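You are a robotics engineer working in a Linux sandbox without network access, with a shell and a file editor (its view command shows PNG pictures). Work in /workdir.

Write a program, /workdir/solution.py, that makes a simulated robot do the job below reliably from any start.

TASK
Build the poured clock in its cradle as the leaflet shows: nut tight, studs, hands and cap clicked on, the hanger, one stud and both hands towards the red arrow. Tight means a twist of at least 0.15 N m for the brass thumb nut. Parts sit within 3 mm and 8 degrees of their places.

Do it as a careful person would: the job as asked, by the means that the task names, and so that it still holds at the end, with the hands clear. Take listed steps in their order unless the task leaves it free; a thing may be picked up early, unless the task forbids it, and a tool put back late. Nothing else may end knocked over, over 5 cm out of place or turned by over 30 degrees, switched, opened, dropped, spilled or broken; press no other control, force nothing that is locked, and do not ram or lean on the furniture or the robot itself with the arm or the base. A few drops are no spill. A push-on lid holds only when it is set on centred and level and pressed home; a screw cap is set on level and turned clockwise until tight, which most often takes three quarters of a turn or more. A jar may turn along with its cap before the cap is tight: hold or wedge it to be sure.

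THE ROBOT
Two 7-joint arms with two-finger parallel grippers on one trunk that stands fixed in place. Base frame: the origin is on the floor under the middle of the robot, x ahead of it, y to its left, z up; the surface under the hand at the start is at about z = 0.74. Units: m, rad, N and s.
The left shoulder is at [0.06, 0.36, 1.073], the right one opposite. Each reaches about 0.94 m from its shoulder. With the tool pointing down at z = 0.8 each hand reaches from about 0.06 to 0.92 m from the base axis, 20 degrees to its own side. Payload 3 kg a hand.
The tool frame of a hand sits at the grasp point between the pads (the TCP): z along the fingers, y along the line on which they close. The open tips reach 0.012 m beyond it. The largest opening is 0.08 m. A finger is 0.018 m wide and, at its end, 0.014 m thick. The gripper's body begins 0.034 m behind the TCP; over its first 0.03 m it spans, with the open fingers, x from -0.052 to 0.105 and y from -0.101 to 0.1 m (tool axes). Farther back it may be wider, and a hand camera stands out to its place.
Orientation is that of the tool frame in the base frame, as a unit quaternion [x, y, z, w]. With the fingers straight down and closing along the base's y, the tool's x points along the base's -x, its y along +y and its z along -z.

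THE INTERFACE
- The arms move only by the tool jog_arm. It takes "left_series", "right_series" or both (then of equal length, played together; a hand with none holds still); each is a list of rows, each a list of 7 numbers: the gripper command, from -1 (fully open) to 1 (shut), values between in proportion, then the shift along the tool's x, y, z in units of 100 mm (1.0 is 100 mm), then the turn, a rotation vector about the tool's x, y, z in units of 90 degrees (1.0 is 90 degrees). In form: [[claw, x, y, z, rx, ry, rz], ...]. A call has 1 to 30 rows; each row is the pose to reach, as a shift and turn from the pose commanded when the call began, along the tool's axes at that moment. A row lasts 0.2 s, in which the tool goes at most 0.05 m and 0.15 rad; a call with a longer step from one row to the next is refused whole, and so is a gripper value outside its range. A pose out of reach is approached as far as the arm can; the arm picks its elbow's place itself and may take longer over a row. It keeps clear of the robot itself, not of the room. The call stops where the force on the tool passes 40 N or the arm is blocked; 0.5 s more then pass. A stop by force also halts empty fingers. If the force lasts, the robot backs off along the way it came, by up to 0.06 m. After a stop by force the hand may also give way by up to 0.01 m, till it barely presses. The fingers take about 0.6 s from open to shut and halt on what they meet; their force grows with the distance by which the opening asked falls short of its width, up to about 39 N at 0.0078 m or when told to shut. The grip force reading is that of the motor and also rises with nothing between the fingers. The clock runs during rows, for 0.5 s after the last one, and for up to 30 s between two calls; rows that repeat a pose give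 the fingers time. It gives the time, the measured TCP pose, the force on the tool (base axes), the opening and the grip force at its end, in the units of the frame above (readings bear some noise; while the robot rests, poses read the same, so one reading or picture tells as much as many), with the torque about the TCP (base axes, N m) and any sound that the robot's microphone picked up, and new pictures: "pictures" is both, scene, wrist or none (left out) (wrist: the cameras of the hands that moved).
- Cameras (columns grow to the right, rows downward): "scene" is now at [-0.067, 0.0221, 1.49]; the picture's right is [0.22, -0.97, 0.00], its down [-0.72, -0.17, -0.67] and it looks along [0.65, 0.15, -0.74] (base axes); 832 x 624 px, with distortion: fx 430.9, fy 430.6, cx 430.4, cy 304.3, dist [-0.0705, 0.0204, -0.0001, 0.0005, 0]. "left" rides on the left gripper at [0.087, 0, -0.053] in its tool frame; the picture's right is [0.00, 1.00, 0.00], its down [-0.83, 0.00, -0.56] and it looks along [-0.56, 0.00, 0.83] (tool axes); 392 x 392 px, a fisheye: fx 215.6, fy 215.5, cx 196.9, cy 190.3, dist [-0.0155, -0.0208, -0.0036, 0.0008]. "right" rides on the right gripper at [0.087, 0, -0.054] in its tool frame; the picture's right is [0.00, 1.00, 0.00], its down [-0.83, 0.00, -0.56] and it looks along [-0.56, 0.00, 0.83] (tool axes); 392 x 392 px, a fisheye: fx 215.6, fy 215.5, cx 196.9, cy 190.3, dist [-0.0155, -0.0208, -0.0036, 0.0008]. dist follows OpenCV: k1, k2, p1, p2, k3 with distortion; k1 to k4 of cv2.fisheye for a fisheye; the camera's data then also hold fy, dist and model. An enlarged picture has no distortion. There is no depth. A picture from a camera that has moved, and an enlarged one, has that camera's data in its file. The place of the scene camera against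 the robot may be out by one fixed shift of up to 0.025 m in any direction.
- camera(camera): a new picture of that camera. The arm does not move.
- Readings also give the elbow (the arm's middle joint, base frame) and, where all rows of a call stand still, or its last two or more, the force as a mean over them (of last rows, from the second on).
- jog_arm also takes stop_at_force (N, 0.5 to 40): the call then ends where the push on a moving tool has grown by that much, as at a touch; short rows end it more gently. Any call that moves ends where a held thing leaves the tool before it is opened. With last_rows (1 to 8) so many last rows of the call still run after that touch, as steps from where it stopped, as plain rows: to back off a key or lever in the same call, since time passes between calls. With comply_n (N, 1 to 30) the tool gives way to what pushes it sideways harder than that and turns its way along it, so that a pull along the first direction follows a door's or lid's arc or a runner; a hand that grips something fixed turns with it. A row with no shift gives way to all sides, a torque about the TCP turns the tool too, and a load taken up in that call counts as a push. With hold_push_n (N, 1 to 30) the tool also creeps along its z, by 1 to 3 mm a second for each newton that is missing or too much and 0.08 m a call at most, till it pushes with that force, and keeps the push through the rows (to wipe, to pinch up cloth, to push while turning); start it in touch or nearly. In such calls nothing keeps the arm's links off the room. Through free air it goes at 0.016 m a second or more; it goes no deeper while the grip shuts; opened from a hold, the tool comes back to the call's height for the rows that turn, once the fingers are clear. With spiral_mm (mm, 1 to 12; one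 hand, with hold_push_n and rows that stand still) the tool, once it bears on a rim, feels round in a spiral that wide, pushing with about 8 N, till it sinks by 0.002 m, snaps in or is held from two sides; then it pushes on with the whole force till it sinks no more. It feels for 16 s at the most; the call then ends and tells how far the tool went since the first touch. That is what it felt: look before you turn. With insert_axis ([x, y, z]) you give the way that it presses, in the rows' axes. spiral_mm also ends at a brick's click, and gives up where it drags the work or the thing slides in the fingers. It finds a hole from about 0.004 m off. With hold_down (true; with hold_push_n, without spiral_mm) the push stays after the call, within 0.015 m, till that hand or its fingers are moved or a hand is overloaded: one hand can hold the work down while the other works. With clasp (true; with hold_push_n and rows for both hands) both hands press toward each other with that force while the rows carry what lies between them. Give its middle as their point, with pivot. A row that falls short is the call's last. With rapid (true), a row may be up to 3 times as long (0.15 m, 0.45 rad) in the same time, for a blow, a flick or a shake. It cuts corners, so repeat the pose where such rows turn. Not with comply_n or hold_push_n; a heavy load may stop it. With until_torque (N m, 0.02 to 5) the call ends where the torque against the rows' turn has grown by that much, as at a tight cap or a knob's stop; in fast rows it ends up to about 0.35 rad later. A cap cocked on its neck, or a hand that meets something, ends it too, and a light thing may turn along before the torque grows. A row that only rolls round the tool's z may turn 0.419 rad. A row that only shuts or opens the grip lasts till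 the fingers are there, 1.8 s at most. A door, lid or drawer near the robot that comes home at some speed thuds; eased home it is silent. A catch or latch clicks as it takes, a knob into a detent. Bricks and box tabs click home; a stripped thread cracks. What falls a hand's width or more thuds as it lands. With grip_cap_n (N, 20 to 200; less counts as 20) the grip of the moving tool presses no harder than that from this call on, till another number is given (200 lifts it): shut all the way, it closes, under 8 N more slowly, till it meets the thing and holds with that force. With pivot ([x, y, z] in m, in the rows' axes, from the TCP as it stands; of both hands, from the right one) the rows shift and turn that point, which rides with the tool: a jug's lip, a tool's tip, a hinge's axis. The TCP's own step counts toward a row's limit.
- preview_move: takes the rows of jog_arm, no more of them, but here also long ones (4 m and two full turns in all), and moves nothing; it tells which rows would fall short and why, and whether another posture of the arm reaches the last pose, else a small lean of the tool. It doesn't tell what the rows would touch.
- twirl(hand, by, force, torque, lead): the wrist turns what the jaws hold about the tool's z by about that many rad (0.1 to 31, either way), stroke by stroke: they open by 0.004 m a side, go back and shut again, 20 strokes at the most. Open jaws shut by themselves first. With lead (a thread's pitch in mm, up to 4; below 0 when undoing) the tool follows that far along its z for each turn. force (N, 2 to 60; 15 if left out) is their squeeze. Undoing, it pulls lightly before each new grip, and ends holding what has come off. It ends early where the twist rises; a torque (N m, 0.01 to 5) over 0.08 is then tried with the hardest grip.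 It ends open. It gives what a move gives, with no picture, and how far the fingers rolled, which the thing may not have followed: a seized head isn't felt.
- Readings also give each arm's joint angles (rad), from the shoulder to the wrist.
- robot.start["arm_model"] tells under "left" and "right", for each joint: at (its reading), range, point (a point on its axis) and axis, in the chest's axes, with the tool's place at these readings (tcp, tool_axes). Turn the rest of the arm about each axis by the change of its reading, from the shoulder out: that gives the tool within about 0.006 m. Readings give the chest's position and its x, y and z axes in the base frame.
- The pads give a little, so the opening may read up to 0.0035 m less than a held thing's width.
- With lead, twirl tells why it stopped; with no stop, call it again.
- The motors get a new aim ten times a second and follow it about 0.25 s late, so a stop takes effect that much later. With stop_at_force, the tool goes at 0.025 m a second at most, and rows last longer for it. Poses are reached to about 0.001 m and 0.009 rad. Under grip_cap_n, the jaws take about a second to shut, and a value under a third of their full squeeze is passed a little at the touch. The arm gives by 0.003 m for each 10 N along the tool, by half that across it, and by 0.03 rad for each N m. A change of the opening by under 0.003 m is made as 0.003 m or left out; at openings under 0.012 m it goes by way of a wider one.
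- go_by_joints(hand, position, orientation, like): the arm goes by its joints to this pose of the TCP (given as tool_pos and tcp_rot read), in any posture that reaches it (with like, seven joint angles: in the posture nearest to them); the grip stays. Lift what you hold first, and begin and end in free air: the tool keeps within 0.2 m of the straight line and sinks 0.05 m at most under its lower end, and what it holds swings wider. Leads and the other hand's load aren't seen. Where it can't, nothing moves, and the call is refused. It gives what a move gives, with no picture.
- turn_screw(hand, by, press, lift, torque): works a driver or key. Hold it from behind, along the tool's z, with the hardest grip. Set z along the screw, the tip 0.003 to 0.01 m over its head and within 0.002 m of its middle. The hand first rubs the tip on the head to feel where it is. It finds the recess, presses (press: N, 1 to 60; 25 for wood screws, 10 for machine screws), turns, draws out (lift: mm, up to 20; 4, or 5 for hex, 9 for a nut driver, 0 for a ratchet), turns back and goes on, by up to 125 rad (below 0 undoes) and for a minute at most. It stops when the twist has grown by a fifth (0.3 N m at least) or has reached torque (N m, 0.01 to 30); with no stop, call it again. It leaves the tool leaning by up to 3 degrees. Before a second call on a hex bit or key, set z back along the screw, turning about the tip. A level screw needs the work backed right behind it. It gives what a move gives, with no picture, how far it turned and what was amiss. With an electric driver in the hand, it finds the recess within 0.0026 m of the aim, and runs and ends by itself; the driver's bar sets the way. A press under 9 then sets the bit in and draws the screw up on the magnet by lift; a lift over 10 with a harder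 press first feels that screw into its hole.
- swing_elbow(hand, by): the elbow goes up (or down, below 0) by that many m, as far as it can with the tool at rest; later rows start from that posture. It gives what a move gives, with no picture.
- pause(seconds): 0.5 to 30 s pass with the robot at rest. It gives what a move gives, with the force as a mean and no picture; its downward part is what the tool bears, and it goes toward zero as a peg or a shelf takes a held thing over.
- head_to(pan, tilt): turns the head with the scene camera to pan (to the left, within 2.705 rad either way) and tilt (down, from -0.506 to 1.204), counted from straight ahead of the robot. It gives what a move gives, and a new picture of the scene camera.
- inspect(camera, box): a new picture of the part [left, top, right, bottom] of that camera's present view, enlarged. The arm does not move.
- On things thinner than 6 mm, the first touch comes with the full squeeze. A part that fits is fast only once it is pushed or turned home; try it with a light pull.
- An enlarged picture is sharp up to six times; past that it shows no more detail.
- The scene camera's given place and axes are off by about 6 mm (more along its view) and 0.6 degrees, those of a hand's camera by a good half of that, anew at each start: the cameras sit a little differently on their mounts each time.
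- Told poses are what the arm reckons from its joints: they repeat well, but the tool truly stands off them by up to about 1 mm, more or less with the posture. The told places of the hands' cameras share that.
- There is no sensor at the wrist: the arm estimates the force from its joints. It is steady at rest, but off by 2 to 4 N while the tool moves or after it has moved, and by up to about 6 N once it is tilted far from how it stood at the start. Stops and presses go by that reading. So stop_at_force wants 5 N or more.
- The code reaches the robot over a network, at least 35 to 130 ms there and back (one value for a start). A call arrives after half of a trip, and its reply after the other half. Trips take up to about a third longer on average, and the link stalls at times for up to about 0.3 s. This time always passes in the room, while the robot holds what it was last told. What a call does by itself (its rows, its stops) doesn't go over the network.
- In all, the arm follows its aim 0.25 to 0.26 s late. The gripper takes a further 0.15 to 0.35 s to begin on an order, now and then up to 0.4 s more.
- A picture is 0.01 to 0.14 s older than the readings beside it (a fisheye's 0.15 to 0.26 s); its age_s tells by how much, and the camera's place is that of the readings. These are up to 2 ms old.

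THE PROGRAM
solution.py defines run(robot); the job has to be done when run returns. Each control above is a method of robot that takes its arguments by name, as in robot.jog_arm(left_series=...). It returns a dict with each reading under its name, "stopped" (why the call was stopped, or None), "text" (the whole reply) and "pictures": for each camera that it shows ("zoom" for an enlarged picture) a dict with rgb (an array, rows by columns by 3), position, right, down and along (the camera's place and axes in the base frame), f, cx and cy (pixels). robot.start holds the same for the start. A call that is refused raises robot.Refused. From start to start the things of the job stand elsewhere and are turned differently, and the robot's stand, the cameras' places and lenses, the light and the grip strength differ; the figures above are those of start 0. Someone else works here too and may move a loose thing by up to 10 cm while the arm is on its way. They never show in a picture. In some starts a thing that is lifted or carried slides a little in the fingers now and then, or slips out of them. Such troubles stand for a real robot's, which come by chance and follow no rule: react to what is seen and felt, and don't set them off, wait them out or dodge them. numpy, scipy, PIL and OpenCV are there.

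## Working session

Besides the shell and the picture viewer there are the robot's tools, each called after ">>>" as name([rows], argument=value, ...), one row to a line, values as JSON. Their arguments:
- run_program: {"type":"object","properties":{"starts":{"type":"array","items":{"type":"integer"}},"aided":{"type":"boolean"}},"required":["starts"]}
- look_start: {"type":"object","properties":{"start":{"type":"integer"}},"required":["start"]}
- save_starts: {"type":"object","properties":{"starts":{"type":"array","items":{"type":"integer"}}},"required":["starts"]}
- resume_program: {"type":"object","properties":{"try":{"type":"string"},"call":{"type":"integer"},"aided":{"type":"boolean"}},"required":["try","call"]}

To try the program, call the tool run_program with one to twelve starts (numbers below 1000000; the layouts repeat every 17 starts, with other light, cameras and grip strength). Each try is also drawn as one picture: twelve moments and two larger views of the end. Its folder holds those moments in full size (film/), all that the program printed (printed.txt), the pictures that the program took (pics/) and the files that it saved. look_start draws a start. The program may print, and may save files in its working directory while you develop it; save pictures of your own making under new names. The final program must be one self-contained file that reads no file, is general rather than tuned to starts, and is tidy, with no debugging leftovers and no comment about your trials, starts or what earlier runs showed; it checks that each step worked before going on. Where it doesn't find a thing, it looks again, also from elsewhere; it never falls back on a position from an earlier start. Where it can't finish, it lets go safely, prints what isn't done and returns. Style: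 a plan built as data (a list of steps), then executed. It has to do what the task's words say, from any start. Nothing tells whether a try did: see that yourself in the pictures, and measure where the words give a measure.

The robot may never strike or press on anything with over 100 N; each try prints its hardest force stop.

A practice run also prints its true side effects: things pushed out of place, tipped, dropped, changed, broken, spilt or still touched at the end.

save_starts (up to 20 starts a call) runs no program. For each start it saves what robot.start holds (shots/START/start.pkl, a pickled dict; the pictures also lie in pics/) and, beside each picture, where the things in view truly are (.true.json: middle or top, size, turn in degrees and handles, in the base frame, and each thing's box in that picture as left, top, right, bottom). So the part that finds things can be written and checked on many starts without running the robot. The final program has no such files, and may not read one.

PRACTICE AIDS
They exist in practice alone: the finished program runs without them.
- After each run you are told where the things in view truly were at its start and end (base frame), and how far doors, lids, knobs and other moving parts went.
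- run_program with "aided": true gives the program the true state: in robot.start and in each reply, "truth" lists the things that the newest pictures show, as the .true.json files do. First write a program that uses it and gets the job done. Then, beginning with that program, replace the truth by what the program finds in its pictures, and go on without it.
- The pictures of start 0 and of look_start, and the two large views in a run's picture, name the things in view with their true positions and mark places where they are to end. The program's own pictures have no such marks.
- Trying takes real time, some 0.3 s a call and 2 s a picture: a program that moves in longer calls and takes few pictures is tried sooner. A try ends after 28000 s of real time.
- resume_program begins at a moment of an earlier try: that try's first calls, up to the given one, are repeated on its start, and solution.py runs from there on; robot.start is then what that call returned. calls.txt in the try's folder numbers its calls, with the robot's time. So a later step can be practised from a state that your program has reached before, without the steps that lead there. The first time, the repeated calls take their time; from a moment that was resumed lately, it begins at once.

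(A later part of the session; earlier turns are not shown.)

>>> run_program(starts=[469,470,471,472,473,474,475,477])

```text
start 469: the program ran to its end; ended at 1769 s after 767 calls; force stops 0; side effects: none; picture: runs/105_start469/film.png
truly, at the start (base frame, m): clock cradle middle [0.638, 0.122, 0.763], turned -5.0 degrees; black clock movement middle [0.562, 0.411, 0.77], turned 97.0 degrees; poured clock face middle [0.781, 0.493, 0.782], turned -91.0 degrees; brass thumb nut middle [0.529, -0.141, 0.753], turned -79.0 degrees; brass hour stud middle [0.62, -0.19, 0.756], turned -174.0 degrees; brass hour stud middle [0.7, -0.062, 0.756], turned -64.0 degrees; brass hour stud middle [0.745, -0.128, 0.756], turned 147.0 degrees; brass hour stud middle [0.841, -0.243, 0.747], turned -142.0 degrees; short yellow hand middle [0.64, -0.085, 0.759], turned -90.0 degrees; long white hand middle [0.649, -0.145, 0.759], turned -90.0 degrees; red centre cap middle [0.712, -0.209, 0.753], turned -26.0 degrees; clock hand board middle [0.678, -0.15, 0.749], turned -90.0 degrees; clock leaflet middle [0.943, 0.15, 0.873], turned -90.0 degrees; clock face board middle [0.731, 0.494, 0.759], turned -91.0 degrees
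truly, at the end (base frame, m): clock cradle middle [0.627, 0.171, 0.763], turned -5.0 degrees; black clock movement middle [0.627, 0.165, 0.794], turned -4.0 degrees; poured clock face middle [0.626, 0.156, 0.789], turned -94.0 degrees; brass thumb nut middle [0.626, 0.156, 0.796], turned -67.0 degrees; brass hour stud middle [0.697, 0.151, 0.794], turned -50.0 degrees; brass hour stud middle [0.631, 0.227, 0.794], turned -51.0 degrees; brass hour stud middle [0.621, 0.085, 0.794], turned 120.0 degrees; brass hour stud middle [0.556, 0.161, 0.794], turned -99.0 degrees; short yellow hand middle [0.628, 0.174, 0.805], turned -6.0 degrees; long white hand middle [0.629, 0.183, 0.811], turned -5.0 degrees; red centre cap middle [0.626, 0.156, 0.818], turned 29.0 degrees
movement into the nest, hanger to the arrow: the movement was dropped
nut tight, a stud hole to the arrow: the nut was dropped
first stud clicked in: the stud was dropped
third stud clicked in: the stud was dropped
yellow hand clicked on, to the arrow: the yellow hand was dropped
white hand clicked on, to the arrow: the white hand was dropped
cap clicked on: the cap was dropped
The clock is built.

start 470: the program ran to its end; ended at 2410 s after 949 calls; force stops 0; side effects: none; picture: runs/105_start470/film.png
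truly, at the start (base frame, m): clock cradle middle [0.649, 0.102, 0.763], turned -85.0 degrees; black clock movement middle [0.545, 0.289, 0.773], turned -170.0 degrees; poured clock face middle [0.709, 0.389, 0.782], turned -84.0 degrees; brass thumb nut middle [0.524, -0.13, 0.749], turned 75.0 degrees; brass hour stud middle [0.71, -0.155, 0.756], turned 13.0 degrees; brass hour stud middle [0.822, -0.264, 0.756], turned -55.0 degrees; brass hour stud middle [0.679, -0.396, 0.746], turned -4.0 degrees; brass hour stud middle [0.705, -0.298, 0.756], turned -17.0 degrees; short yellow hand middle [0.64, -0.185, 0.759], turned -90.0 degrees; long white hand middle [0.649, -0.245, 0.759], turned -90.0 degrees; red centre cap middle [0.787, -0.351, 0.753], turned 172.0 degrees; clock hand board middle [0.678, -0.25, 0.749], turned -90.0 degrees; clock face board middle [0.659, 0.384, 0.759], turned -84.0 degrees
truly, at the end (base frame, m): clock cradle middle [0.649, 0.102, 0.763], turned -85.0 degrees; black clock movement middle [0.644, 0.101, 0.794], turned -85.0 degrees; poured clock face middle [0.635, 0.099, 0.789], turned -85.0 degrees; brass thumb nut middle [0.635, 0.1, 0.796], turned -148.0 degrees; brass hour stud middle [0.705, 0.106, 0.794], turned 34.0 degrees; brass hour stud middle [0.564, 0.093, 0.794], turned -19.0 degrees; brass hour stud middle [0.628, 0.17, 0.794], turned -142.0 degrees; brass hour stud middle [0.641, 0.029, 0.794], turned 20.0 degrees; short yellow hand middle [0.653, 0.102, 0.805], turned -85.0 degrees; long white hand middle [0.662, 0.102, 0.811], turned -85.0 degrees; red centre cap middle [0.635, 0.1, 0.818], turned -138.0 degrees; clock face board middle [0.659, 0.384, 0.759], turned -84.0 degrees
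movement into the nest, hanger to the arrow: the movement was dropped
nut tight, a stud hole to the arrow: the nut was dropped
nut tight, a stud hole to the arrow: the nut is not where it was seen
nut tight, a stud hole to the arrow: the nut does not take the thread this way up
first stud clicked in: the stud was dropped
third stud clicked in: the stud was dropped
yellow hand clicked on, to the arrow: the yellow hand was dropped
white hand clicked on, to the arrow: the white hand was dropped
cap clicked on: the cap was dropped
The clock is built.

start 471: the program ran to its end; ended at 2076 s after 878 calls; force stops 1, the hardest at 40 N; side effects: none; picture: runs/105_start471/film.png
truly, at the start (base frame, m): clock cradle middle [0.728, 0.0, 0.763], turned -90.0 degrees; black clock movement middle [0.472, 0.232, 0.768], turned 122.0 degrees; poured clock face middle [0.727, 0.294, 0.782], turned -102.0 degrees; brass thumb nut middle [0.548, -0.191, 0.744], turned -34.0 degrees; brass hour stud middle [0.786, -0.294, 0.756], turned -70.0 degrees; brass hour stud middle [0.799, -0.254, 0.756], turned 16.0 degrees; brass hour stud middle [0.886, -0.368, 0.747], turned 159.0 degrees; brass hour stud middle [0.791, -0.182, 0.747], turned -144.0 degrees; short yellow hand middle [0.69, -0.235, 0.759], turned -90.0 degrees; long white hand middle [0.699, -0.295, 0.759], turned -90.0 degrees; red centre cap middle [0.796, -0.214, 0.753], turned -63.0 degrees; clock face board middle [0.679, 0.304, 0.759], turned -102.0 degrees; clock hand board middle [0.728, -0.3, 0.749], turned -90.0 degrees; clock leaflet middle [0.993, 0.0, 0.873], turned -90.0 degrees
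truly, at the end (base frame, m): clock cradle middle [0.728, 0.0, 0.763], turned -90.0 degrees; black clock movement middle [0.723, 0.001, 0.794], turned -90.0 degrees; poured clock face middle [0.714, 0.0, 0.789], turned -90.0 degrees; brass thumb nut middle [0.714, 0.001, 0.796], turned -35.0 degrees; brass hour stud middle [0.713, 0.071, 0.794], turned -116.0 degrees; brass hour stud middle [0.785, 0.0, 0.794], turned 1.0 degrees; brass hour stud middle [0.643, 0.0, 0.794], turned -169.0 degrees; brass hour stud middle [0.714, -0.071, 0.794], turned 77.0 degrees; short yellow hand middle [0.732, 0.001, 0.805], turned -90.0 degrees; long white hand middle [0.741, 0.001, 0.811], turned -89.0 degrees; red centre cap middle [0.714, 0.001, 0.818], turned 24.0 degrees
movement into the nest, hanger to the arrow: the movement was dropped
nut tight, a stud hole to the arrow: the nut was dropped
first stud clicked in: the stud was dropped
third stud clicked in: the stud was dropped
yellow hand clicked on, to the arrow: the yellow hand was dropped
white hand clicked on, to the arrow: the white hand was dropped
white hand clicked on, to the arrow: the white hand has slipped out of the fingers
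white hand clicked on, to the arrow: the white hand has slipped out of the fingers
cap clicked on: the cap was dropped
The clock is built.

start 472: the program ran to its end; ended at 1971 s after 880 calls; force stops 0; side effects: none; picture: runs/105_start472/film.png
truly, at the start (base frame, m): clock cradle middle [0.693, 0.08, 0.763], turned -154.0 degrees; black clock movement middle [0.523, 0.412, 0.773], turned 82.0 degrees; poured clock face middle [0.709, 0.368, 0.782], turned -97.0 degrees; brass thumb nut middle [0.514, -0.317, 0.744], turned -164.0 degrees; brass hour stud middle [0.767, -0.166, 0.756], turned 10.0 degrees; brass hour stud middle [0.719, -0.337, 0.756], turned 12.0 degrees; brass hour stud middle [0.691, -0.216, 0.756], turned -100.0 degrees; brass hour stud middle [0.682, -0.279, 0.756], turned -177.0 degrees; short yellow hand middle [0.64, -0.185, 0.759], turned -90.0 degrees; long white hand middle [0.649, -0.245, 0.759], turned -90.0 degrees; clock face board middle [0.66, 0.374, 0.759], turned -97.0 degrees; clock hand board middle [0.678, -0.25, 0.749], turned -90.0 degrees; clock leaflet middle [0.943, 0.05, 0.873], turned -90.0 degrees
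truly, at the end (base frame, m): clock cradle middle [0.694, 0.079, 0.763], turned -154.0 degrees; black clock movement middle [0.692, 0.085, 0.794], turned -154.0 degrees; poured clock face middle [0.688, 0.092, 0.789], turned -62.0 degrees; brass thumb nut middle [0.688, 0.093, 0.796], turned -140.0 degrees; brass hour stud middle [0.655, 0.155, 0.794], turned -36.0 degrees; brass hour stud middle [0.626, 0.058, 0.794], turned 56.0 degrees; brass hour stud middle [0.722, 0.029, 0.794], turned 147.0 degrees; brass hour stud middle [0.751, 0.125, 0.794], turned -104.0 degrees; short yellow hand middle [0.696, 0.076, 0.805], turned -155.0 degrees; long white hand middle [0.704, 0.071, 0.811], turned -144.0 degrees; clock face board middle [0.66, 0.374, 0.759], turned -97.0 degrees
movement into the nest, hanger to the arrow: the movement was dropped
nut tight, a stud hole to the arrow: the nut was dropped
first stud clicked in: the stud was dropped
third stud clicked in: the stud was dropped
third stud clicked in: the stud is not where it was seen
yellow hand clicked on, to the arrow: the yellow hand was dropped
white hand clicked on, to the arrow: the white hand was dropped
white hand clicked on, to the arrow: the white hand is not in its place
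white hand clicked on, to the arrow: the white hand is not in its place
white hand clicked on, to the arrow: the white hand is not in its place
white hand clicked on, to the arrow: the white hand is not in its place
white hand clicked on, to the arrow: the white hand is not in its place
white hand clicked on, to the arrow: the white hand is not in its place
white hand clicked on, to the arrow: the white hand is not in its place
white hand clicked on, to the arrow: the white hand is not in its place
white hand clicked on, to the arrow: the white hand is not in its place
Not done: white hand clicked on, to the arrow; cap clicked on

start 473: the program ran to its end; ended at 1829 s after 806 calls; force stops 0; side effects: none; picture: runs/105_start473/film.png
truly, at the start (base frame, m): clock cradle middle [0.727, -0.038, 0.763], turned 79.0 degrees; black clock movement middle [0.56, 0.28, 0.773], turned 158.0 degrees; poured clock face middle [0.734, 0.273, 0.782], turned -78.0 degrees; brass thumb nut middle [0.448, -0.242, 0.744], turned -168.0 degrees; brass hour stud middle [0.788, -0.258, 0.756], turned -174.0 degrees; brass hour stud middle [0.687, -0.333, 0.756], turned -61.0 degrees; brass hour stud middle [0.891, -0.422, 0.747], turned 115.0 degrees; brass hour stud middle [0.819, -0.318, 0.756], turned 61.0 degrees; short yellow hand middle [0.69, -0.235, 0.759], turned -90.0 degrees; long white hand middle [0.699, -0.295, 0.759], turned -90.0 degrees; red centre cap middle [0.854, -0.407, 0.753], turned 22.0 degrees; clock face board middle [0.685, 0.263, 0.759], turned -78.0 degrees; clock leaflet middle [0.995, 0.03, 0.873], turned -89.0 degrees
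truly, at the end (base frame, m): clock cradle middle [0.728, -0.039, 0.763], turned 79.0 degrees; black clock movement middle [0.734, -0.04, 0.794], turned 79.0 degrees; poured clock face middle [0.743, -0.042, 0.789], turned -100.0 degrees; brass thumb nut middle [0.743, -0.041, 0.796], turned -138.0 degrees; brass hour stud middle [0.673, -0.029, 0.794], turned -170.0 degrees; brass hour stud middle [0.755, 0.028, 0.794], turned 141.0 degrees; brass hour stud middle [0.731, -0.112, 0.794], turned -90.0 degrees; brass hour stud middle [0.813, -0.054, 0.794], turned 80.0 degrees; short yellow hand middle [0.726, -0.038, 0.805], turned 79.0 degrees; long white hand middle [0.717, -0.036, 0.811], turned 79.0 degrees; red centre cap middle [0.743, -0.041, 0.818], turned 68.0 degrees
movement into the nest, hanger to the arrow: the movement was dropped
nut tight, a stud hole to the arrow: the nut was dropped
first stud clicked in: the stud was dropped
first stud clicked in: the stud is not where it was seen
first stud clicked in: something is in the way at the stud
third stud clicked in: the stud was dropped
yellow hand clicked on, to the arrow: the yellow hand was dropped
white hand clicked on, to the arrow: the white hand was dropped
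cap clicked on: the cap was dropped
The clock is built.

start 474: the program ran to its end; ended at 2238 s after 977 calls; force stops 0; side effects: none; picture: runs/105_start474/film.png
truly, at the start (base frame, m): clock cradle middle [0.741, -0.081, 0.763], turned 160.0 degrees; black clock movement middle [0.621, 0.129, 0.773], turned -173.0 degrees; poured clock face middle [0.766, 0.26, 0.782], turned -82.0 degrees; brass thumb nut middle [0.684, -0.314, 0.753], turned -167.0 degrees; brass hour stud middle [0.813, -0.486, 0.747], turned -30.0 degrees; brass hour stud middle [0.867, -0.398, 0.756], turned 32.0 degrees; brass hour stud middle [0.759, -0.397, 0.756], turned -141.0 degrees; brass hour stud middle [0.794, -0.426, 0.756], turned -117.0 degrees; short yellow hand middle [0.74, -0.285, 0.759], turned -90.0 degrees; long white hand middle [0.749, -0.345, 0.759], turned -90.0 degrees; red centre cap middle [0.805, -0.302, 0.753], turned -47.0 degrees; clock face board middle [0.716, 0.254, 0.759], turned -82.0 degrees; clock hand board middle [0.778, -0.35, 0.749], turned -90.0 degrees
truly, at the end (base frame, m): clock cradle middle [0.74, -0.081, 0.763], turned 161.0 degrees; black clock movement middle [0.743, -0.075, 0.794], turned 162.0 degrees; poured clock face middle [0.746, -0.067, 0.789], turned -113.0 degrees; brass thumb nut middle [0.746, -0.067, 0.796], turned -89.0 degrees; brass hour stud middle [0.773, -0.002, 0.794], turned 47.0 degrees; brass hour stud middle [0.719, -0.133, 0.794], turned 66.0 degrees; brass hour stud middle [0.68, -0.04, 0.794], turned -80.0 degrees; brass hour stud middle [0.812, -0.094, 0.794], turned -81.0 degrees; short yellow hand middle [0.739, -0.083, 0.805], turned 159.0 degrees; long white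 hand middle [0.736, -0.092, 0.811], turned 159.0 degrees; red centre cap middle [0.746, -0.067, 0.818], turned -21.0 degrees
movement into the nest, hanger to the arrow: the movement was dropped
nut tight, a stud hole to the arrow: the nut was dropped
nut tight, a stud hole to the arrow: the nut has slipped out of the fingers
first stud clicked in: the stud was dropped
first stud clicked in: something is in the way at the stud
third stud clicked in: the stud was dropped
yellow hand clicked on, to the arrow: the yellow hand was dropped
yellow hand clicked on, to the arrow: the yellow hand has slipped out of the fingers
yellow hand clicked on, to the arrow: the yellow hand has slipped out of the fingers
white hand clicked on, to the arrow: the white hand was dropped
cap clicked on: the cap was dropped
The clock is built.

start 475: the program ran to its end; ended at 3163 s after 1189 calls; force stops 0; side effects: none; picture: runs/105_start475/film.png
truly, at the start (base frame, m): clock cradle middle [0.639, 0.116, 0.763], turned 103.0 degrees; black clock movement middle [0.529, 0.363, 0.773], turned 109.0 degrees; poured clock face middle [0.698, 0.428, 0.782], turned -94.0 degrees; brass thumb nut middle [0.546, -0.061, 0.753], turned -43.0 degrees; brass hour stud middle [0.647, -0.171, 0.756], turned -105.0 degrees; brass hour stud middle [0.682, -0.248, 0.756], turned -118.0 degrees; brass hour stud middle [0.694, -0.038, 0.756], turned 65.0 degrees; brass hour stud middle [0.723, -0.246, 0.756], turned 151.0 degrees; short yellow hand middle [0.623, -0.08, 0.759], turned -87.0 degrees; long white hand middle [0.635, -0.139, 0.759], turned -87.0 degrees; red centre cap middle [0.75, -0.148, 0.753], turned -75.0 degrees; clock hand board middle [0.664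, -0.143, 0.749], turned -87.0 degrees; clock face board middle [0.648, 0.431, 0.759], turned -94.0 degrees; clock leaflet middle [0.938, 0.152, 0.873], turned -92.0 degrees
truly, at the end (base frame, m): clock cradle middle [0.639, 0.116, 0.763], turned 103.0 degrees; black clock movement middle [0.645, 0.117, 0.794], turned 103.0 degrees; poured clock face middle [0.653, 0.119, 0.789], turned -77.0 degrees; brass thumb nut middle [0.654, 0.119, 0.796], turned -106.0 degrees; brass hour stud middle [0.584, 0.103, 0.794], turned -47.0 degrees; brass hour stud middle [0.67, 0.05, 0.794], turned -105.0 degrees; brass hour stud middle [0.722, 0.136, 0.794], turned 89.0 degrees; brass hour stud middle [0.636, 0.188, 0.794], turned -176.0 degrees; short yellow hand middle [0.636, 0.115, 0.805], turned 103.0 degrees; long white hand middle [0.69, -0.14, 0.751], turned -92.0 degrees; red centre cap middle [0.752, -0.184, 0.753], turned -70.0 degrees; clock face board middle [0.648, 0.431, 0.759], turned -94.0 degrees
movement into the nest, hanger to the arrow: the movement was dropped
nut tight, a stud hole to the arrow: the nut was dropped
nut tight, a stud hole to the arrow: the nut does not take the thread this way up
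first stud clicked in: the stud was dropped
third stud clicked in: the stud was dropped
fourth stud clicked in: the stud has slipped out of the fingers
yellow hand clicked on, to the arrow: the yellow hand was dropped
yellow hand clicked on, to the arrow: the yellow hand does not come within reach of its place
white hand clicked on, to the arrow: something is in the way at the white hand
white hand clicked on, to the arrow: something is in the way at the white hand
white hand clicked on, to the arrow: something is in the way at the white hand
white hand clicked on, to the arrow: something is in the way at the white hand
white hand clicked on, to the arrow: something is in the way at the white hand
white hand clicked on, to the arrow: something is in the way at the white hand
white hand clicked on, to the arrow: something is in the way at the white hand
white hand clicked on, to the arrow: something is in the way at the white hand
white hand clicked on, to the arrow: something is in the way at the white hand
white hand clicked on, to the arrow: something is in the way at the white hand
Not done: white hand clicked on, to the arrow; cap clicked on

start 477: the program ran to its end; ended at 2070 s after 893 calls; force stops 0; side effects: none; picture: runs/105_start477/film.png
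truly, at the start (base frame, m): clock cradle middle [0.645, 0.154, 0.763], turned -64.0 degrees; black clock movement middle [0.381, 0.334, 0.764], turned 19.0 degrees; poured clock face middle [0.728, 0.45, 0.782], turned -90.0 degrees; brass thumb nut middle [0.571, -0.244, 0.753], turned 12.0 degrees; brass hour stud middle [0.72, -0.219, 0.756], turned -16.0 degrees; brass hour stud middle [0.697, -0.051, 0.756], turned 0.0 degrees; brass hour stud middle [0.617, -0.249, 0.756], turned 145.0 degrees; brass hour stud middle [0.74, -0.298, 0.746], turned 28.0 degrees; short yellow hand middle [0.634, -0.081, 0.759], turned -92.0 degrees; long white hand middle [0.641, -0.142, 0.759], turned -92.0 degrees; red centre cap middle [0.842, -0.233, 0.744], turned 88.0 degrees; clock hand board middle [0.669, -0.148, 0.749], turned -92.0 degrees; clock face board middle [0.678, 0.45, 0.759], turned -90.0 degrees
truly, at the end (base frame, m): clock cradle middle [0.645, 0.155, 0.763], turned -64.0 degrees; black clock movement middle [0.64, 0.153, 0.794], turned -64.0 degrees; poured clock face middle [0.632, 0.148, 0.789], turned -63.0 degrees; brass thumb nut middle [0.632, 0.149, 0.796], turned 73.0 degrees; brass hour stud middle [0.599, 0.211, 0.794], turned 13.0 degrees; brass hour stud middle [0.665, 0.085, 0.794], turned 14.0 degrees; brass hour stud middle [0.695, 0.181, 0.794], turned -180.0 degrees; brass hour stud middle [0.569, 0.116, 0.794], turned -153.0 degrees; short yellow hand middle [0.648, 0.157, 0.805], turned -63.0 degrees; long white hand middle [0.656, 0.161, 0.811], turned -64.0 degrees; red centre cap middle [0.632, 0.149, 0.818], turned -155.0 degrees; clock face board middle [0.678, 0.45, 0.759], turned -90.0 degrees
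movement into the nest, hanger to the arrow: the movement has slipped out of the fingers
movement into the nest, hanger to the arrow: the movement was dropped
nut tight, a stud hole to the arrow: the nut was dropped
nut tight, a stud hole to the arrow: the face has turned away from the arrow
nut tight, a stud hole to the arrow: the face has turned away from the arrow
first stud clicked in: the stud was dropped
third stud clicked in: the stud was dropped
yellow hand clicked on, to the arrow: the yellow hand was dropped
white hand clicked on, to the arrow: the white hand was dropped
cap clicked on: the cap was dropped
cap clicked on: the cap has slipped out of the fingers
The clock is built.
```

```bash
cd /workdir; ls runs | tail -30; wc -l src/*; cat dev/mk
```

```text
099_start451
099_start452
099_start453
099_start454
099_start455
099_start456
099_start457
099_start458
100_start459
100_start460
100_start461
100_start462
100_start463
100_start464
100_start465
100_start466
100_start467
100_start468
101_start462
102_start468
103_start467
104_start467
105_start469
105_start470
105_start471
105_start472
105_start473
105_start474
105_start475
105_start477
   122 src/a_base.py
   169 src/b_vision.py
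   173 src/c_parts.py
   296 src/d_arm.py
   190 src/e_survey.py
   148 src/f_plan.py
   922 src/g_job.py
  2020 total
#!/bin/bash
# mk [final] | mk LAST ATTEMPTS [RUN FIRST]
cd /workdir
if [ "$1" = final ]; then cat src/[a-z]_*.py > solution.py; exit; fi
{ cat src/[a-z]_*.py dev/hook.py; echo "LAST=${1:-99}; ATTEMPTS=${2:-ATTEMPTS}; RESUME='$3'; FIRST=${4:-0}; SAVE=${SAVE:-1}"; [ -n "$EXTRA" ] && cat $EXTRA; } > solution.py
python3 -m py_compile solution.py && rm -rf __pycache__
[ -n "$3" ] && grep "=== step $4 " runs/$3/log.txt
exit 0
```

```bash
cd /workdir; cat src/g_job.py
```

```text
# ---------------------------------------------------------------- the job

POST_TOP, FACE_TOP, PIN_TIP = 46 * MM, 52 * MM, 77 * MM
ALL_LEANS = np.arange(-180, 180, 5) * DEG
RIM_HEADINGS = (np.array(sorted(range(-50, 51, 5), key=abs)) - 70) * DEG  # of the left fingers at the face's rim
LAYINGS = [(18, 25, 25), (21, 27, 13)]  # the face's slope, its height (mm), and how far askew of the posts it may be
CREEP = 0.6 * DEG  # the face turns about this far clockwise while the studs are pressed in
ATTEMPTS = 10

Step = namedtuple("Step", "text action seats")


class Seat:
    """A part's place in the clock, from sizes in mm above the table.

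    Until it is fastened the part rests proud of it. It comes down by the lead from where it first meets the shaft
    or the hole, and stays higher by the miss if it is not in line. The camera aims by the landmark.
    """

    def __init__(self, kind, height, proud, lead, miss, landmark, radius=0.0, hour=0):
        self.kind, self.part = kind, PARTS[kind]
        self.pose = flat((0, 0, 0), -hour * 30 * DEG) @ Pose([radius * MM, 0, height * MM])
        self.proud, self.lead, self.miss = MM * np.array([proud, lead, miss])
        self.landmark = placed(landmark, Pose(-height * MM * UP))


def near_misses(twists=(0,)):
    """Small shifts and turns with which to feel for a hole, the likeliest first."""
    grid = sorted(product(range(-4, 5), range(-2, 3), twists), key=lambda miss: norm(np.multiply(miss, (1, 1.4, 1.3))))
    return [flat((1.1 * MM * x, 1.1 * MM * y, 0), 0.7 * DEG * twist) for x, y, twist in grid[:31 * len(twists)]]


def nearly(part, rests):
    """Poses from which a part that is let go drops into one of these."""
    return [pose @ Pose(part.middle, turn(y=tip * DEG) @ turn(z=half)) @ Pose(-part.middle) + 2 * MM * UP
            for pose, tip, half in product(rests, (0, 15, -15), (0, np.pi))]


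def on_edge(part, rests, tilt):
    """Poses in which a flat part stands on an edge, tilted by this angle from one of these."""
    tilts = [Pose(part.middle, turn(y=tilt)) @ side @ Pose(-part.middle) for side in spun(Pose(), part.sides)]
    return [pose @ Pose(-tilted(part.bulk)[:, 2].min() * UP) @ tilted
            for pose, tilted in product(rests, tilts)]


def rim_grasp(arm, contact, heading, slope, opening):
    """A tool whose fingers point along the heading and down the slope, the lower pad's rear edge at the contact."""
    side = np.sign(arm.shoulder[1])
    rot = turn(z=heading + side * 90 * DEG) @ turn(x=side * (slope - 90 * DEG)) @ DOWN
    return Pose(contact + rot @ [0, -side * opening / 2, 6 * MM], rot)


def lever_path(arm, underside, heading):
    """Tool poses and openings that slide under the rim of the face, lever it up, and then lift it pinched."""
    ahead, pivot = level(heading), underside + 55 * MM * level(heading)

    def at(lift, slope, opening):
        return rim_grasp(arm, pivot + 0.13 * (np.sin(lift) * UP - np.cos(lift) * ahead), heading, slope, opening)

    under = [(at(0, 39 * DEG, WIDEST) + (-3 * MM * UP - back * ahead), WIDEST) for back in np.linspace(0.04, 0, 11)]
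    lever = [(at(8 * DEG * share, (39 + 2 * share) * DEG, opening), opening)
             for share, opening in np.linspace((0, WIDEST), (1, 0.021), 13)]
    pinched = [(at(lift, slope, (6 * MM + 18 * MM * np.sin(slope - lift)) / np.cos(slope - lift)), 0.0)
               for lift, slope in np.linspace((8, 41), (23, 23), 13)[1:] * DEG]
    return under, lever, pinched


def pinch(arm):
    """How the face sits in a tool that has levered it up."""
    return Pose([0, 0, 69 * MM], turn(x=np.sign(arm.shoulder[1]) * 90 * DEG)) @ Pose(-PARTS["face"].middle)


def laying_path(arm, start, underside):
    """Tool poses and openings that let the face down from the pinch onto its support, and draw back."""
    heading, first_slope = bearing(start.rot[:, 2]), np.arcsin(-start.rot[2, 2])
    first = start([0, np.sign(arm.shoulder[1]) * 3 * MM, -6 * MM])
    last = np.r_[first[:2], underside - 4 * MM] - 4 * MM * level(heading)
    path = []
    for share in np.linspace(0, 1, 21)[1:]:
        opening, slope = min(WIDEST, 0.008 + 0.094 * share), first_slope + 20 * DEG * max(0, share - 0.4) / 0.6
        tool = rim_grasp(arm, first + (last - first) * share, heading, slope, opening)
        path.append((tool + max(0, start(BODY)[:, 2].min() - tool(BODY)[:, 2].min()) * UP, opening))
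    return path + [(path[-1][0] + -back * level(heading), WIDEST) for back in np.linspace(0, 0.04, 9)[1:]]


class Observer:
    """What is known of the bench and the clock, and the ways of finding it out."""

    def __init__(self, robot):
        self.rig = Rig(robot)
        self.arms = self.rig.arms
        self.head = self.clock = self.stand = None  # the stand is where the face was taken from
        self.perches = {}  # where each clock hand was first measured
        self.terrain = Terrain(np.full(BENCH.shape[:2], TABLE + PIN_TIP))
        self.skew = 0.0  # the turn of the face against the arrow
        self.fitted, self.tried = [], []  # the seats that are done, and where parts were sought in vain
        self.attempt = 0

    def get_ready(self):
        for arm in self.arms:
            arm.park(self.terrain, WIDEST)
            arm.calibrate()
        self.head = Head(self.rig)
        self.survey_bench()

    def park(self, keep=None):
        for arm in self.arms:
            if arm is not keep and not arm.is_parked:
                arm.park(self.terrain)

    def has(self, kind):
        return any(seat.kind == kind for seat in self.fitted)

    def target(self, seat):
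        return self.clock @ flat((0, 0, 0), self.skew if seat.kind == "stud" else 0) @ seat.pose

    # ------------------------------------------------------------ from afar

    def survey_bench(self):
        """Looks over the bench with the arms out of the way, and measures the cradle anew if it has moved."""
        for _ in range(4):
            self.park()
            self.head.refresh()
            self.map_bench()
            kind = "face" if self.has("face") else "cradle"
            seen = self.head.survey.things[kind][:1]
            if self.clock and seen and self.is_where_it_was(kind, seen[0]):
                return
            self.measure_clock(kind, seen)
        raise Trouble("the cradle does not stay in one place")

    def is_where_it_was(self, kind, seen):
        middle, known = PARTS[kind].middle, self.clock + (POST_TOP * UP if kind == "face" else 0)
        turned = kind == "cradle" and abs(wrap(seen.yaw - known.yaw)) > 5 * DEG
        return off_ray(self.head.camera.at, seen(middle), known(middle)) < 5 * MM and not turned

    def measure_clock(self, kind, seen):
        """Measures the cradle, which is found by the face once that covers it."""
        rough = (seen or self.search_bench(kind))[0]
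        if kind == "cradle":
            self.clock = None
            found = self.measure(kind, rough, 20)
        else:
            shape, rough = BASE + placed(PARTS["face"].shape, Pose(POST_TOP * UP)), flat([*rough.at[:2], TABLE])
            views = self.examine(rough(drum(150, 18)), 20)
            found = likeliest(views, shape, [guess(pose, (10, 10, 2), (0.1, 0.1, 5)) for pose in spun(rough)])
            if found.support < 0.6:
                raise Trouble("the cradle is not to be made out")
        self.clock = flat(found.pose.at, found.pose.yaw)
        if seen:
            self.head.learn(kind, seen[0], self.clock + (POST_TOP * UP if kind == "face" else 0))

    def loose(self, survey, kind):
        """The things of a kind that a survey shows apart from the clock: strays on the face first, then the nearest."""
        if sum(seat.kind == kind for seat in self.fitted) == (len(STUD_HOLES) if kind == "stud" else 1):
            return []
        things = survey.things[kind] + (survey.things["nut"] if kind == "stud" and self.has("nut") else [])
        taken = [self.clock(PARTS["cradle"].middle)] if self.clock and kind == "cap" else []
        if kind in ("stud", "nut"):
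            taken = [self.target(seat)([0, 0, 30 * MM if seat.kind == "movement" else 4 * MM]) for seat in self.fitted]
        things = [pose for pose in things
                  if all(off_ray(survey.eye, pose(PARTS[kind].middle), point) > 16 * MM for point in taken)]
        return sorted(things, key=lambda pose: (pose.at[2] < TABLE + POST_TOP, norm(pose.at[:2])))

    def map_bench(self, without=None):
        """Makes the terrain from the survey and the clock, leaving out the thing that is about to be taken."""
        survey, solids = self.head.survey, []
        for kind, part in PARTS.items():
            things = self.loose(survey, kind)
            if kind == "cradle" and self.clock:
                things, solids = [self.clock], [self.clock(solid) for solid in (DECK if self.has("face") else NEST)]
            if without and without[0] == kind:
                things = [pose for pose in things if off_ray(survey.eye, pose.at, without[1].at) > part.size + 4 * MM]
            things += [self.target(seat) for seat in self.fitted if seat.kind == kind]
            solids += [pose(solid) for pose in things for _, solid in part.shape]
        solids += [self.stand(drum(52, 0))] if self.stand else []
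        solids += [perch(solid) for perch in self.perches.values() for solid in PERCH if perch not in (without or ())]
        self.terrain = Terrain(survey.ground, solids)

    # ------------------------------------------------------------ from close by

    def stations(self, arm, point, height):
        """Two poses from which the hand's camera has a point in view, from other sides at each attempt."""
        azimuth = bearing(point - arm.shoulder)
        heading = azimuth + (0, 50, -50)[self.attempt % 3] * DEG
        poses = []
        for offset in np.array([(0.06, -0.03, height + 0.03), (0, 0.03, height)]):
            for back, rise in sorted(product(np.arange(0, 0.3, 0.01), (0, 0.02, 0.04, 0.07)), key=sum):
                place = flat(point, heading)(offset) + rise * UP + back * (0.15 * UP - level(azimuth))
                lean = np.clip(4 * (back - offset[0]), 0, 20 * DEG)
                pose = Pose(place, turn(*level(azimuth - 90 * DEG) * lean) @ attitude(heading))
                if arm.stretch(pose) < FULL_STRETCH - 0.01 and arm.clear(pose, self.terrain):
                    break
            poses.append(pose)
        return poses

    def nearest_arm(self, point):
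        return min((arm for arm in self.arms if not arm.load), key=lambda arm: norm(point - arm.shoulder))

    def examine(self, points, margin, arm=None):
        """Two views of these points by a hand's camera."""
        middle = (points.min(0) + points.max(0)) / 2
        arm = arm or self.nearest_arm(middle)
        self.park(keep=arm)
        views = []
        for pose in self.stations(arm, middle, 0.04 + 0.35 * np.ptp(points, axis=0).max()):
            arm.travel(pose, self.terrain, WIDEST)
            views.append(arm.look(points, margin))
        return views

    def measure(self, kind, rough, doubt, arm=None):
        views = self.examine(rough(points_of(PARTS[kind].shape)), 2.2 * doubt + 4, arm)
        found = identify(kind, views, rough, doubt)
        studs = [self.target(seat).at for seat in self.fitted if seat.kind == "stud"]
        if found.support < 0.6 or any(norm(found.pose(PARTS[kind].middle) - stud) < 8 * MM for stud in studs):
            raise Trouble(f"the {kind} is not where it was seen")
        if kind.endswith("hand"):
            if not hub_shadows(views, found.pose):  # they are to be seen from the side of the tip
                views = self.examine(found.pose(block([0, 120], [0], [0])), 10, arm)
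            if max(hub_shadows(views, found.pose), default=1) < 0.025:
                return found._replace(pose=found.pose @ PARTS[kind].overturn)
        return found

    def search_bench(self, kind):
        """Looks for a kind of thing with the hands' cameras, from places all over the bench."""
        things = []
        for distance, side in product((0.55, 0.72), (-0.2, 0.2, -0.45, 0.45)):
            spot = np.array([distance, side, TABLE])
            arm = self.nearest_arm(spot)
            self.park(keep=arm)
            above = Pose(spot + 0.2 * UP, attitude(bearing(spot - arm.shoulder)))
            arm.travel(arm.drawn_in(above), self.terrain, WIDEST)
            things += self.loose(Survey([arm.look(spot[None], 250)]), kind)
            if any(self.failures_at(pose) < 2 for pose in things):
                break
        if not things:
            raise Trouble(f"no {kind} is to be found")
        return things

    def failures_at(self, pose):
        return sum(norm(pose.at - spot) < 15 * MM for spot in self.tried)

    def forget(self, pose):
        self.tried = [spot for spot in self.tried if norm(pose.at - spot) > 25 * MM]

    def find(self, kind):
        """Measures a loose thing of this kind and takes it off the terrain."""
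        self.survey_bench()
        seen = self.loose(self.head.survey, kind)
        rough = min(seen or self.search_bench(kind), key=self.failures_at)
        doubt = 10 if self.failures_at(rough) else 7
        self.tried.append(rough.at)
        found = self.measure(kind, rough, doubt)
        if seen:
            self.head.learn(kind, rough, found.pose)
        if kind.endswith("hand") and norm(found.pose.at - self.perches.get(kind, found.pose).at) < 6 * MM:
            self.perches[kind] = found.pose
        self.map_bench(without=(kind, found.pose))
        return found

    def sight(self, arm, hover, shape, estimate, opening=None):
        """Locates a thing under a tool pose, first with the hand turned aside, and ends in that pose.

        A camera tells best what is to its left and right, so the thing's height is left open in each view.
        For a view that fails, there is one from another side.
        """
        pivot, way = Pose(estimate.pose.at), (-1) ** self.attempt * DEG
        turned = [pivot @ flat(12 * MM * UP, yaw * way) @ pivot.inverse @ hover for yaw in (80, -80, 55, -55, 30, -30)]
        crowding = crowding_costs(self.terrain, turned, finger_points(0, opening or arm.reading("grip_width")))
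        aside = (pose for pose, cost in zip(turned, crowding) if cost + arm.strain(pose) < 3 and arm.reaches(pose))
        from_above = hover.rot[2, 0] > np.sin(40 * DEG)
        stations = [*islice(aside, 0 if from_above else 1), hover]
        wanted = len(stations)
        for pose in chain(stations, islice(aside, 2)):
            arm.travel(pose, self.terrain, opening)
            seen = self.spot(arm, shape, widened(estimate, (0.1, 0.1, 0.8)))
            estimate, wanted = seen or estimate, wanted - bool(seen)
            if not wanted:
                if pose is not hover:
                    arm.travel(hover, self.terrain, opening)
                return estimate.pose
        return None

    def spot(self, arm, shape, estimate):
        """Improves an estimate, and that of the held part, from where the hand is. None if the view does not tell."""
< truncated lines 288-625 >
...p(heading - support.yaw, 90 * DEG)) < askew * DEG
                    and self.is_passable(arm, laying_path(arm, tool, support.at[2]))):
                return release
        raise Trouble("there is no way to lay the face down")

    def hold_face(self, arm, release):
        """Brings the face to this release pose. The head's camera errs by some mm, so small slides are discounted."""
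        part = PARTS["face"]
        arm.travel(release @ Pose(-arm.hold(part.middle)), self.terrain)
        self.check_load(arm)
        held, doubt = arm.pose @ arm.hold, np.kron(np.eye(2), arm.pose.rot)
        first = Estimate(held, doubt @ guess(None, (4, 0.3, 4), (2, 0.5, 2)).cov @ doubt.T, 0)
        seen = observe(self.head.look(held(drum(110, 0))), part.shape, first)
        if seen.support < 0.4:
            raise Trouble("the face has shifted in the fingers")
        hold = arm.pose.inverse @ seen.pose
        arm.hold = hold + np.clip((arm.hold.at - hold.at) * [1, 0, 0.4], -4 * MM, 4 * MM)
        arm.move(release @ Pose(-arm.hold(part.middle)), step=0.01)

    def lay_face(self, arm, release, support):
        """Lowers the face to the release pose, feeling for the shaft, and lets it down from there."""
        for miss in near_misses():
            goal = release @ Pose(-arm.hold(PARTS["face"].middle)) + 2 * miss.at
            arm.move(goal + 17 * MM * UP, step=0.01)
            if arm.lower(goal, slow=17 * MM) < 1.5 * MM:
                break
            arm.rise(5 * MM)
        else:
            raise Trouble("the face does not go over the shaft")
        arm.load = None
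        arm.follow(*zip(*laying_path(arm, goal, support.at[2])), touching=True)
        arm.move(arm.aim + (0.08 * UP - 0.02 * level(bearing(goal.rot[:, 2]))), step=0.02)

    # ------------------------------------------------------------ getting out of trouble

    def set_aside(self, arm):
        """Puts down what a hand holds, in the rest that is easiest, or else askew so that it drops flat."""
        if arm.load == "face":
            release = self.release_over(arm, self.stand)
            with suppress(Trouble):
                self.hold_face(arm, release + 0.02 * UP)
            self.lay_face(arm, release, self.stand)
            return
        upright, lying = self.stopovers(PARTS[arm.load])
        tools = [goal @ arm.hold.inverse for goal in upright + lying * PARTS[arm.load].rolls]
        tools += [goal @ Pose(TIP * UP, DOWN @ turn(x=30 * DEG)) for goal in upright]
        tool = min(tools, key=lambda tool: posture_cost(arm, tool))
        arm.travel(tool + 0.05 * UP, self.terrain)
        arm.lower(tool + -MM * UP, slow=0.05)
        self.let_go(arm)

    def recover(self, for_good=False):
        """Takes the hands out of the way. A held part gets a second chance and is then put down."""
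        for arm in self.arms:
            if arm.load and arm.reading("grip_width") > MM:
                arm.rise(0.03)
                self.setbacks += 1
                if for_good or self.setbacks > 1 or arm.load == "face" or not arm.grips(arm.load):
                    self.set_aside(arm)
            elif arm.load or not arm.is_parked:
                self.let_go(arm)
        self.park()


class Job(Handler):
    """The actions that the plan is made of. Each checks its result and raises Trouble if that is wrong."""

    def carry_out(self, step):
        """Tells whether a step could be done, in several attempts if need be."""
        self.begun, self.jammed, self.rig.snapped = None, False, False
        for attempt in range(ATTEMPTS):
            self.attempt = attempt
            try:
                if attempt:
                    self.recover()
                step.action(self, *(seat for seat in step.seats if seat not in self.fitted))
            except TROUBLES as trouble:
                print(f"{step.text}: {trouble}")
            else:
                self.fitted += [self.begun] if self.begun else []
                return True
        return False

    def finish(self):
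        """Leaves both hands empty and clear of the bench."""
        for _ in range(3):
            with suppress(*TROUBLES):
                self.recover(for_good=True)
                return

    # ------------------------------------------------------------ movement and face

    def fit_movement(self, seat):
        """Sets the movement into the nest. Its shaft is the middle of the clock from then on."""
        arm, target = self.seat_part(seat)
        self.clock += target.at - self.target(seat).at
        if arm.load:
            self.let_go(arm)
        found = self.measure(seat.kind, self.target(seat), 3, arm)
        if not self.is_seated(seat, found.pose, self.target(seat)) or found.pose.tilt > 2.5 * DEG:
            raise Trouble("the movement is not down in the nest with its hanger to the arrow")
        self.clock += found.pose.at - self.target(seat).at

    def draw_cradle_in(self):
        """Pulls the cradle a little nearer by one of its posts, if it has been put too far off."""
        for _ in range(3):
            self.survey_bench()
            arm = self.nearest_arm(self.clock.at)
            excess = norm((self.clock.at - arm.shoulder)[:2]) - WORKING_REACH
            if excess < 0.01:
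                return
            post = min((self.clock(solid.mean(0)) for _, solid in POSTS), key=lambda post: norm(post - arm.shoulder))
            heading = bearing(self.clock.at - post)
            tool = Pose(post + 7 * MM * UP, attitude(heading))
            arm.travel(tool + 0.03 * UP, self.terrain, 0.035)
            if arm.lower(tool, slow=0.03) > 2 * MM:
                raise Trouble("something is in the way at the post")
            arm.grip(0, touching=True)
            arm.move(tool + -min(1.2 * excess, 0.045) * level(heading), step=3 * MM, touching=True, stop_at_force=20)
            self.let_go(arm)
        raise Trouble("the cradle does not come within reach")

    def fit_face(self, seat):
        """Carries the face from its stand onto the posts, turned as it comes."""
        if not self.begun:
            self.draw_cradle_in()
            face = flat(self.find("face").pose.at)
            if not self.stand or norm(face.at - self.stand.at) > 0.025:
                self.stand = face
            arm = self.nearest_arm(face.at)
            self.map_bench(without=("face", face))
            release = self.release_over(arm, self.target(seat))
            self.lift_face(arm, face)
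            self.hold_face(arm, release + 0.02 * UP)
            self.check_cradle(arm)
            self.lay_face(arm, release, self.target(seat))
            self.begun = seat
        self.map_bench()
        found = self.measure("face", self.target(seat), 3)
        shift = (found.pose.at - self.clock.at) * [1, 1, 0]  # little can be real, as long as the face lies flat
        if norm(shift) > 10 * MM or found.pose.tilt > 2 * DEG or found.pose.at[2] > self.target(seat).at[2] + 4 * MM:
            raise Trouble("the face does not lie flat round the shaft")
        self.clock += shift / 2

    def align_face(self, arm):
        """Turns the loose face with both fingertips until a stud hole is towards the arrow."""
        for tolerance in np.linspace(0.8, 2.3, 6) * DEG:
            face = self.read_skew(arm)
            if abs(self.skew - CREEP) < tolerance:
                return
            swing = -1.05 * (self.skew - CREEP)
            touch = Pose(face.at + (6 * MM + TIP) * UP, attitude(bearing(face.at - arm.shoulder) - swing / 2))
            arm.travel(touch + 0.025 * UP, self.terrain, 0.07)
            arm.lower(touch + -3 * MM * UP, slow=7 * MM)
            start = arm.pose + -1.5 * MM * UP
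            arm.follow([start] + arm.line(start, Pose(start.at, turn(z=swing) @ start.rot), 8 * MM), touching=True)
            arm.rise(0.03)
        raise Trouble("the face does not turn")

    # ------------------------------------------------------------ the nut

    def screw(self, arm, torques, way=1):
        """Gives the nut a turn, clockwise or back, for each of the torques. Returns what stopped it, if anything.

        A stop counts when the next turn, if there is one, ends at once too.
        """
        if arm.load:
            middle, arm.load = arm.pose(arm.hold.at), None
            arm.grip(PARTS["nut"].width + GAP, touching=True)
        else:
            middle = self.locate_nut(arm).pose.at
            tool = Pose(middle + (TIP + 0.025) * UP, attitude(bearing(middle - arm.shoulder)))
            arm.travel(tool, self.terrain, PARTS["nut"].width + GAP)
        stops = 0
        for torque in torques:
            place = Pose([*middle[:2], self.clock.at[2] + FACE_TOP + TIP + 3.3 * MM], attitude(arm.aim.yaw + np.pi))
            if arm.lower(place) > 2 * MM:
                raise Trouble("something is in the way at the nut")
            grip = {"force": 60, "torque": torque} if torque else {"force": 20 if way > 0 else 60}
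            reply = self.rig.call("twirl", hand=arm.side, by=way * 6.3, lead=way * 0.75, **grip)
            arm.take_measured()
            arm.opening = arm.reading("grip_width")
            stops = stops + 1 if reply["stopped"] and (not stops or reply["fingers rolled"] < 1) else 0
            if stops == 2:
                break
        self.let_go(arm)
        return reply["stopped"] if stops == min(2, len(torques)) else ""

    def fit_nut(self, seat):
        """Runs the nut most of the way down, sets the face straight, and tightens the nut."""
        arm, _ = self.seat_part(seat)
        if arm.load:
            self.screw(arm, [None] * 4)
        else:
            self.screw(arm, [None], way=-1)
        self.align_face(arm)
        if "twist" not in self.screw(arm, [0.25] * 7 + [0.2] * 3):
            self.jammed = "come off" in self.screw(arm, [None], way=-1)
            raise Trouble("the nut does not take the thread this way up" if self.jammed else "the nut is not tight")
        if self.locate_nut(arm).pose.at[2] > self.target(seat).at[2] + 2 * MM:
            raise Trouble("the nut is not down on the face")
        self.read_skew(arm)
        if abs(self.skew - CREEP) > (2 + 0.4 * self.attempt) * DEG:
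            raise Trouble("the face has turned away from the arrow")

    # ------------------------------------------------------------ studs, hands and cap

    def pressing_poses(self, seat, target):
        """Tool poses that put a fingertip on a part, and the opening for them.

        The clock would tip under a push on a stud alone, so the other finger bears on the face beyond the shaft.
        """
        top = target.at + (seat.proud + seat.part.height) * UP
        if seat.kind != "stud":
            return [tips_on(*choice) for choice in product(spun(Pose(top)), TIP_LEANS)], 0.01 * (seat.kind != "cap")
        frame = flat(top, target.yaw) @ Pose(rot=turn(y=-3 * DEG))
        return [tips_on(frame @ Pose(rot=turn(z=side * 90 * DEG)), lean, -side * 47 * MM)
                for side, lean in product((1, -1), TIP_LEANS)], WIDEST

    def press(self, arm, touch, stride):
        """Pushes down from a touch, harder with each stride, until the part snaps or the arm's limit is reached.

        The wrist gives under the load. It is turned back each time, or the push would shift to one finger.
        """
        rest_force = arm.force
        if not arm.load and arm.lower(touch + -3 * MM * UP, slow=7 * MM) > 6 * MM:
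            raise Trouble("the part stands too high")
        push = arm.aim
        while not self.rig.snapped and push.at[2] > touch.at[2] - 0.045:
            shift = np.r_[0.12 * MM * (arm.force - rest_force)[:2], -stride]
            push = Pose(push.at + shift, touch.rot @ arm.pose.rot.T @ push.rot)
            if arm.move(push, touching=True)["stopped"]:
                break
        arm.move(Pose(arm.pose.at - 1.5 * MM * UP, touch.rot), touching=True)  # eases off, without a pull

    def click_on(self, *seats):
        """Puts a part into one of the seats and presses it until it is heard to snap in.

        A clock hand is first pressed while it is still held, since it may turn a little under a fingertip.
        """
        arm, target = self.seat_part(*seats)
        if arm.load:
            if self.begun.part.sides:
                self.press(arm, arm.aim, 2.5 * MM)
            self.let_go(arm)
        poses, opening = self.pressing_poses(self.begun, target)
        arm, touch = best_pose(self.arms, self.terrain, poses, finger_points(opening, opening) - [0, 0, 0.01])
        if not touch:
            raise Trouble(f"no finger gets onto the {self.begun.kind}")
        self.park(keep=arm)
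        strides = [2.5 * MM, 6 * MM, 10 * MM]
        while True:
            arm.travel(touch + 0.03 * UP, self.terrain, max(opening, 0.03))
            seen = self.glance(arm, self.begun, target)
            if self.rig.snapped:
                return
            if not strides:
                self.jammed = True
                raise Trouble(f"the {self.begun.kind} does not click")
            arm.grip(opening)
            self.press(arm, touch + (seen.at - target.at) * [1, 1, 0], strides.pop(0))
            arm.rise(0.03)


def shaft_above(height):
    return [(cue, drum(radius, max(low, height), high)) for cue, radius, low, high
            in (("brass", 3.95, 52, 60.7), (None, 2.6, 61, 67.5), ("brass", 1.4, 67.5, 76.8)) if high > height]


NUT_TOP = [("brass", drum(11.1, 61))]
YELLOW_ON = placed(PARTS["yellow hand"].shape, Pose(63.2 * MM * UP))
WHITE_ON = placed(PARTS["white hand"].shape, Pose(69 * MM * UP))
STUD_HOLES = [Seat("stud", 52, 1.3, 4.2, 4.2, [("hole", drum(2.5, 52))], HOLE_CIRCLE, hour) for hour in (12, 3, 6, 9)]

PLAN = [
    Step("look over the bench", Job.get_ready, []),
    Step("movement into the nest, hanger to the arrow", Job.fit_movement, [Seat("movement", 30, 0, 9, 6, POSTS)]),
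    Step("face over the shaft", Job.fit_face, [Seat("face", 46, 0, 34, 0, [])]),
    Step("nut tight, a stud hole to the arrow", Job.fit_nut, [Seat("nut", 52, 5.2, 20, 4, shaft_above(52))]),
    *(Step(f"{nth} stud clicked in", Job.click_on, STUD_HOLES) for nth in ("first", "second", "third", "fourth")),
    Step("yellow hand clicked on, to the arrow", Job.click_on,
         [Seat("yellow hand", 63.2, 1.5, 12.5, 3.4, NUT_TOP + shaft_above(61))]),
    Step("white hand clicked on, to the arrow", Job.click_on,
         [Seat("white hand", 69, 1.5, 6.5, 6, NUT_TOP + YELLOW_ON + shaft_above(67.2))]),
    Step("cap clicked on", Job.click_on, [Seat("cap", 73, 1.5, 3.5, 3, WHITE_ON + shaft_above(73))]),
]


def run(robot):
    """Carries out the plan, as far as that can be done."""
    job = Job(robot)
    for index, step in enumerate(PLAN):
        if not job.carry_out(step):
            print("Not done: " + "; ".join(step.text for step in PLAN[index:]))
            break
    else:
        print("The clock is built.")
    job.finish()
```

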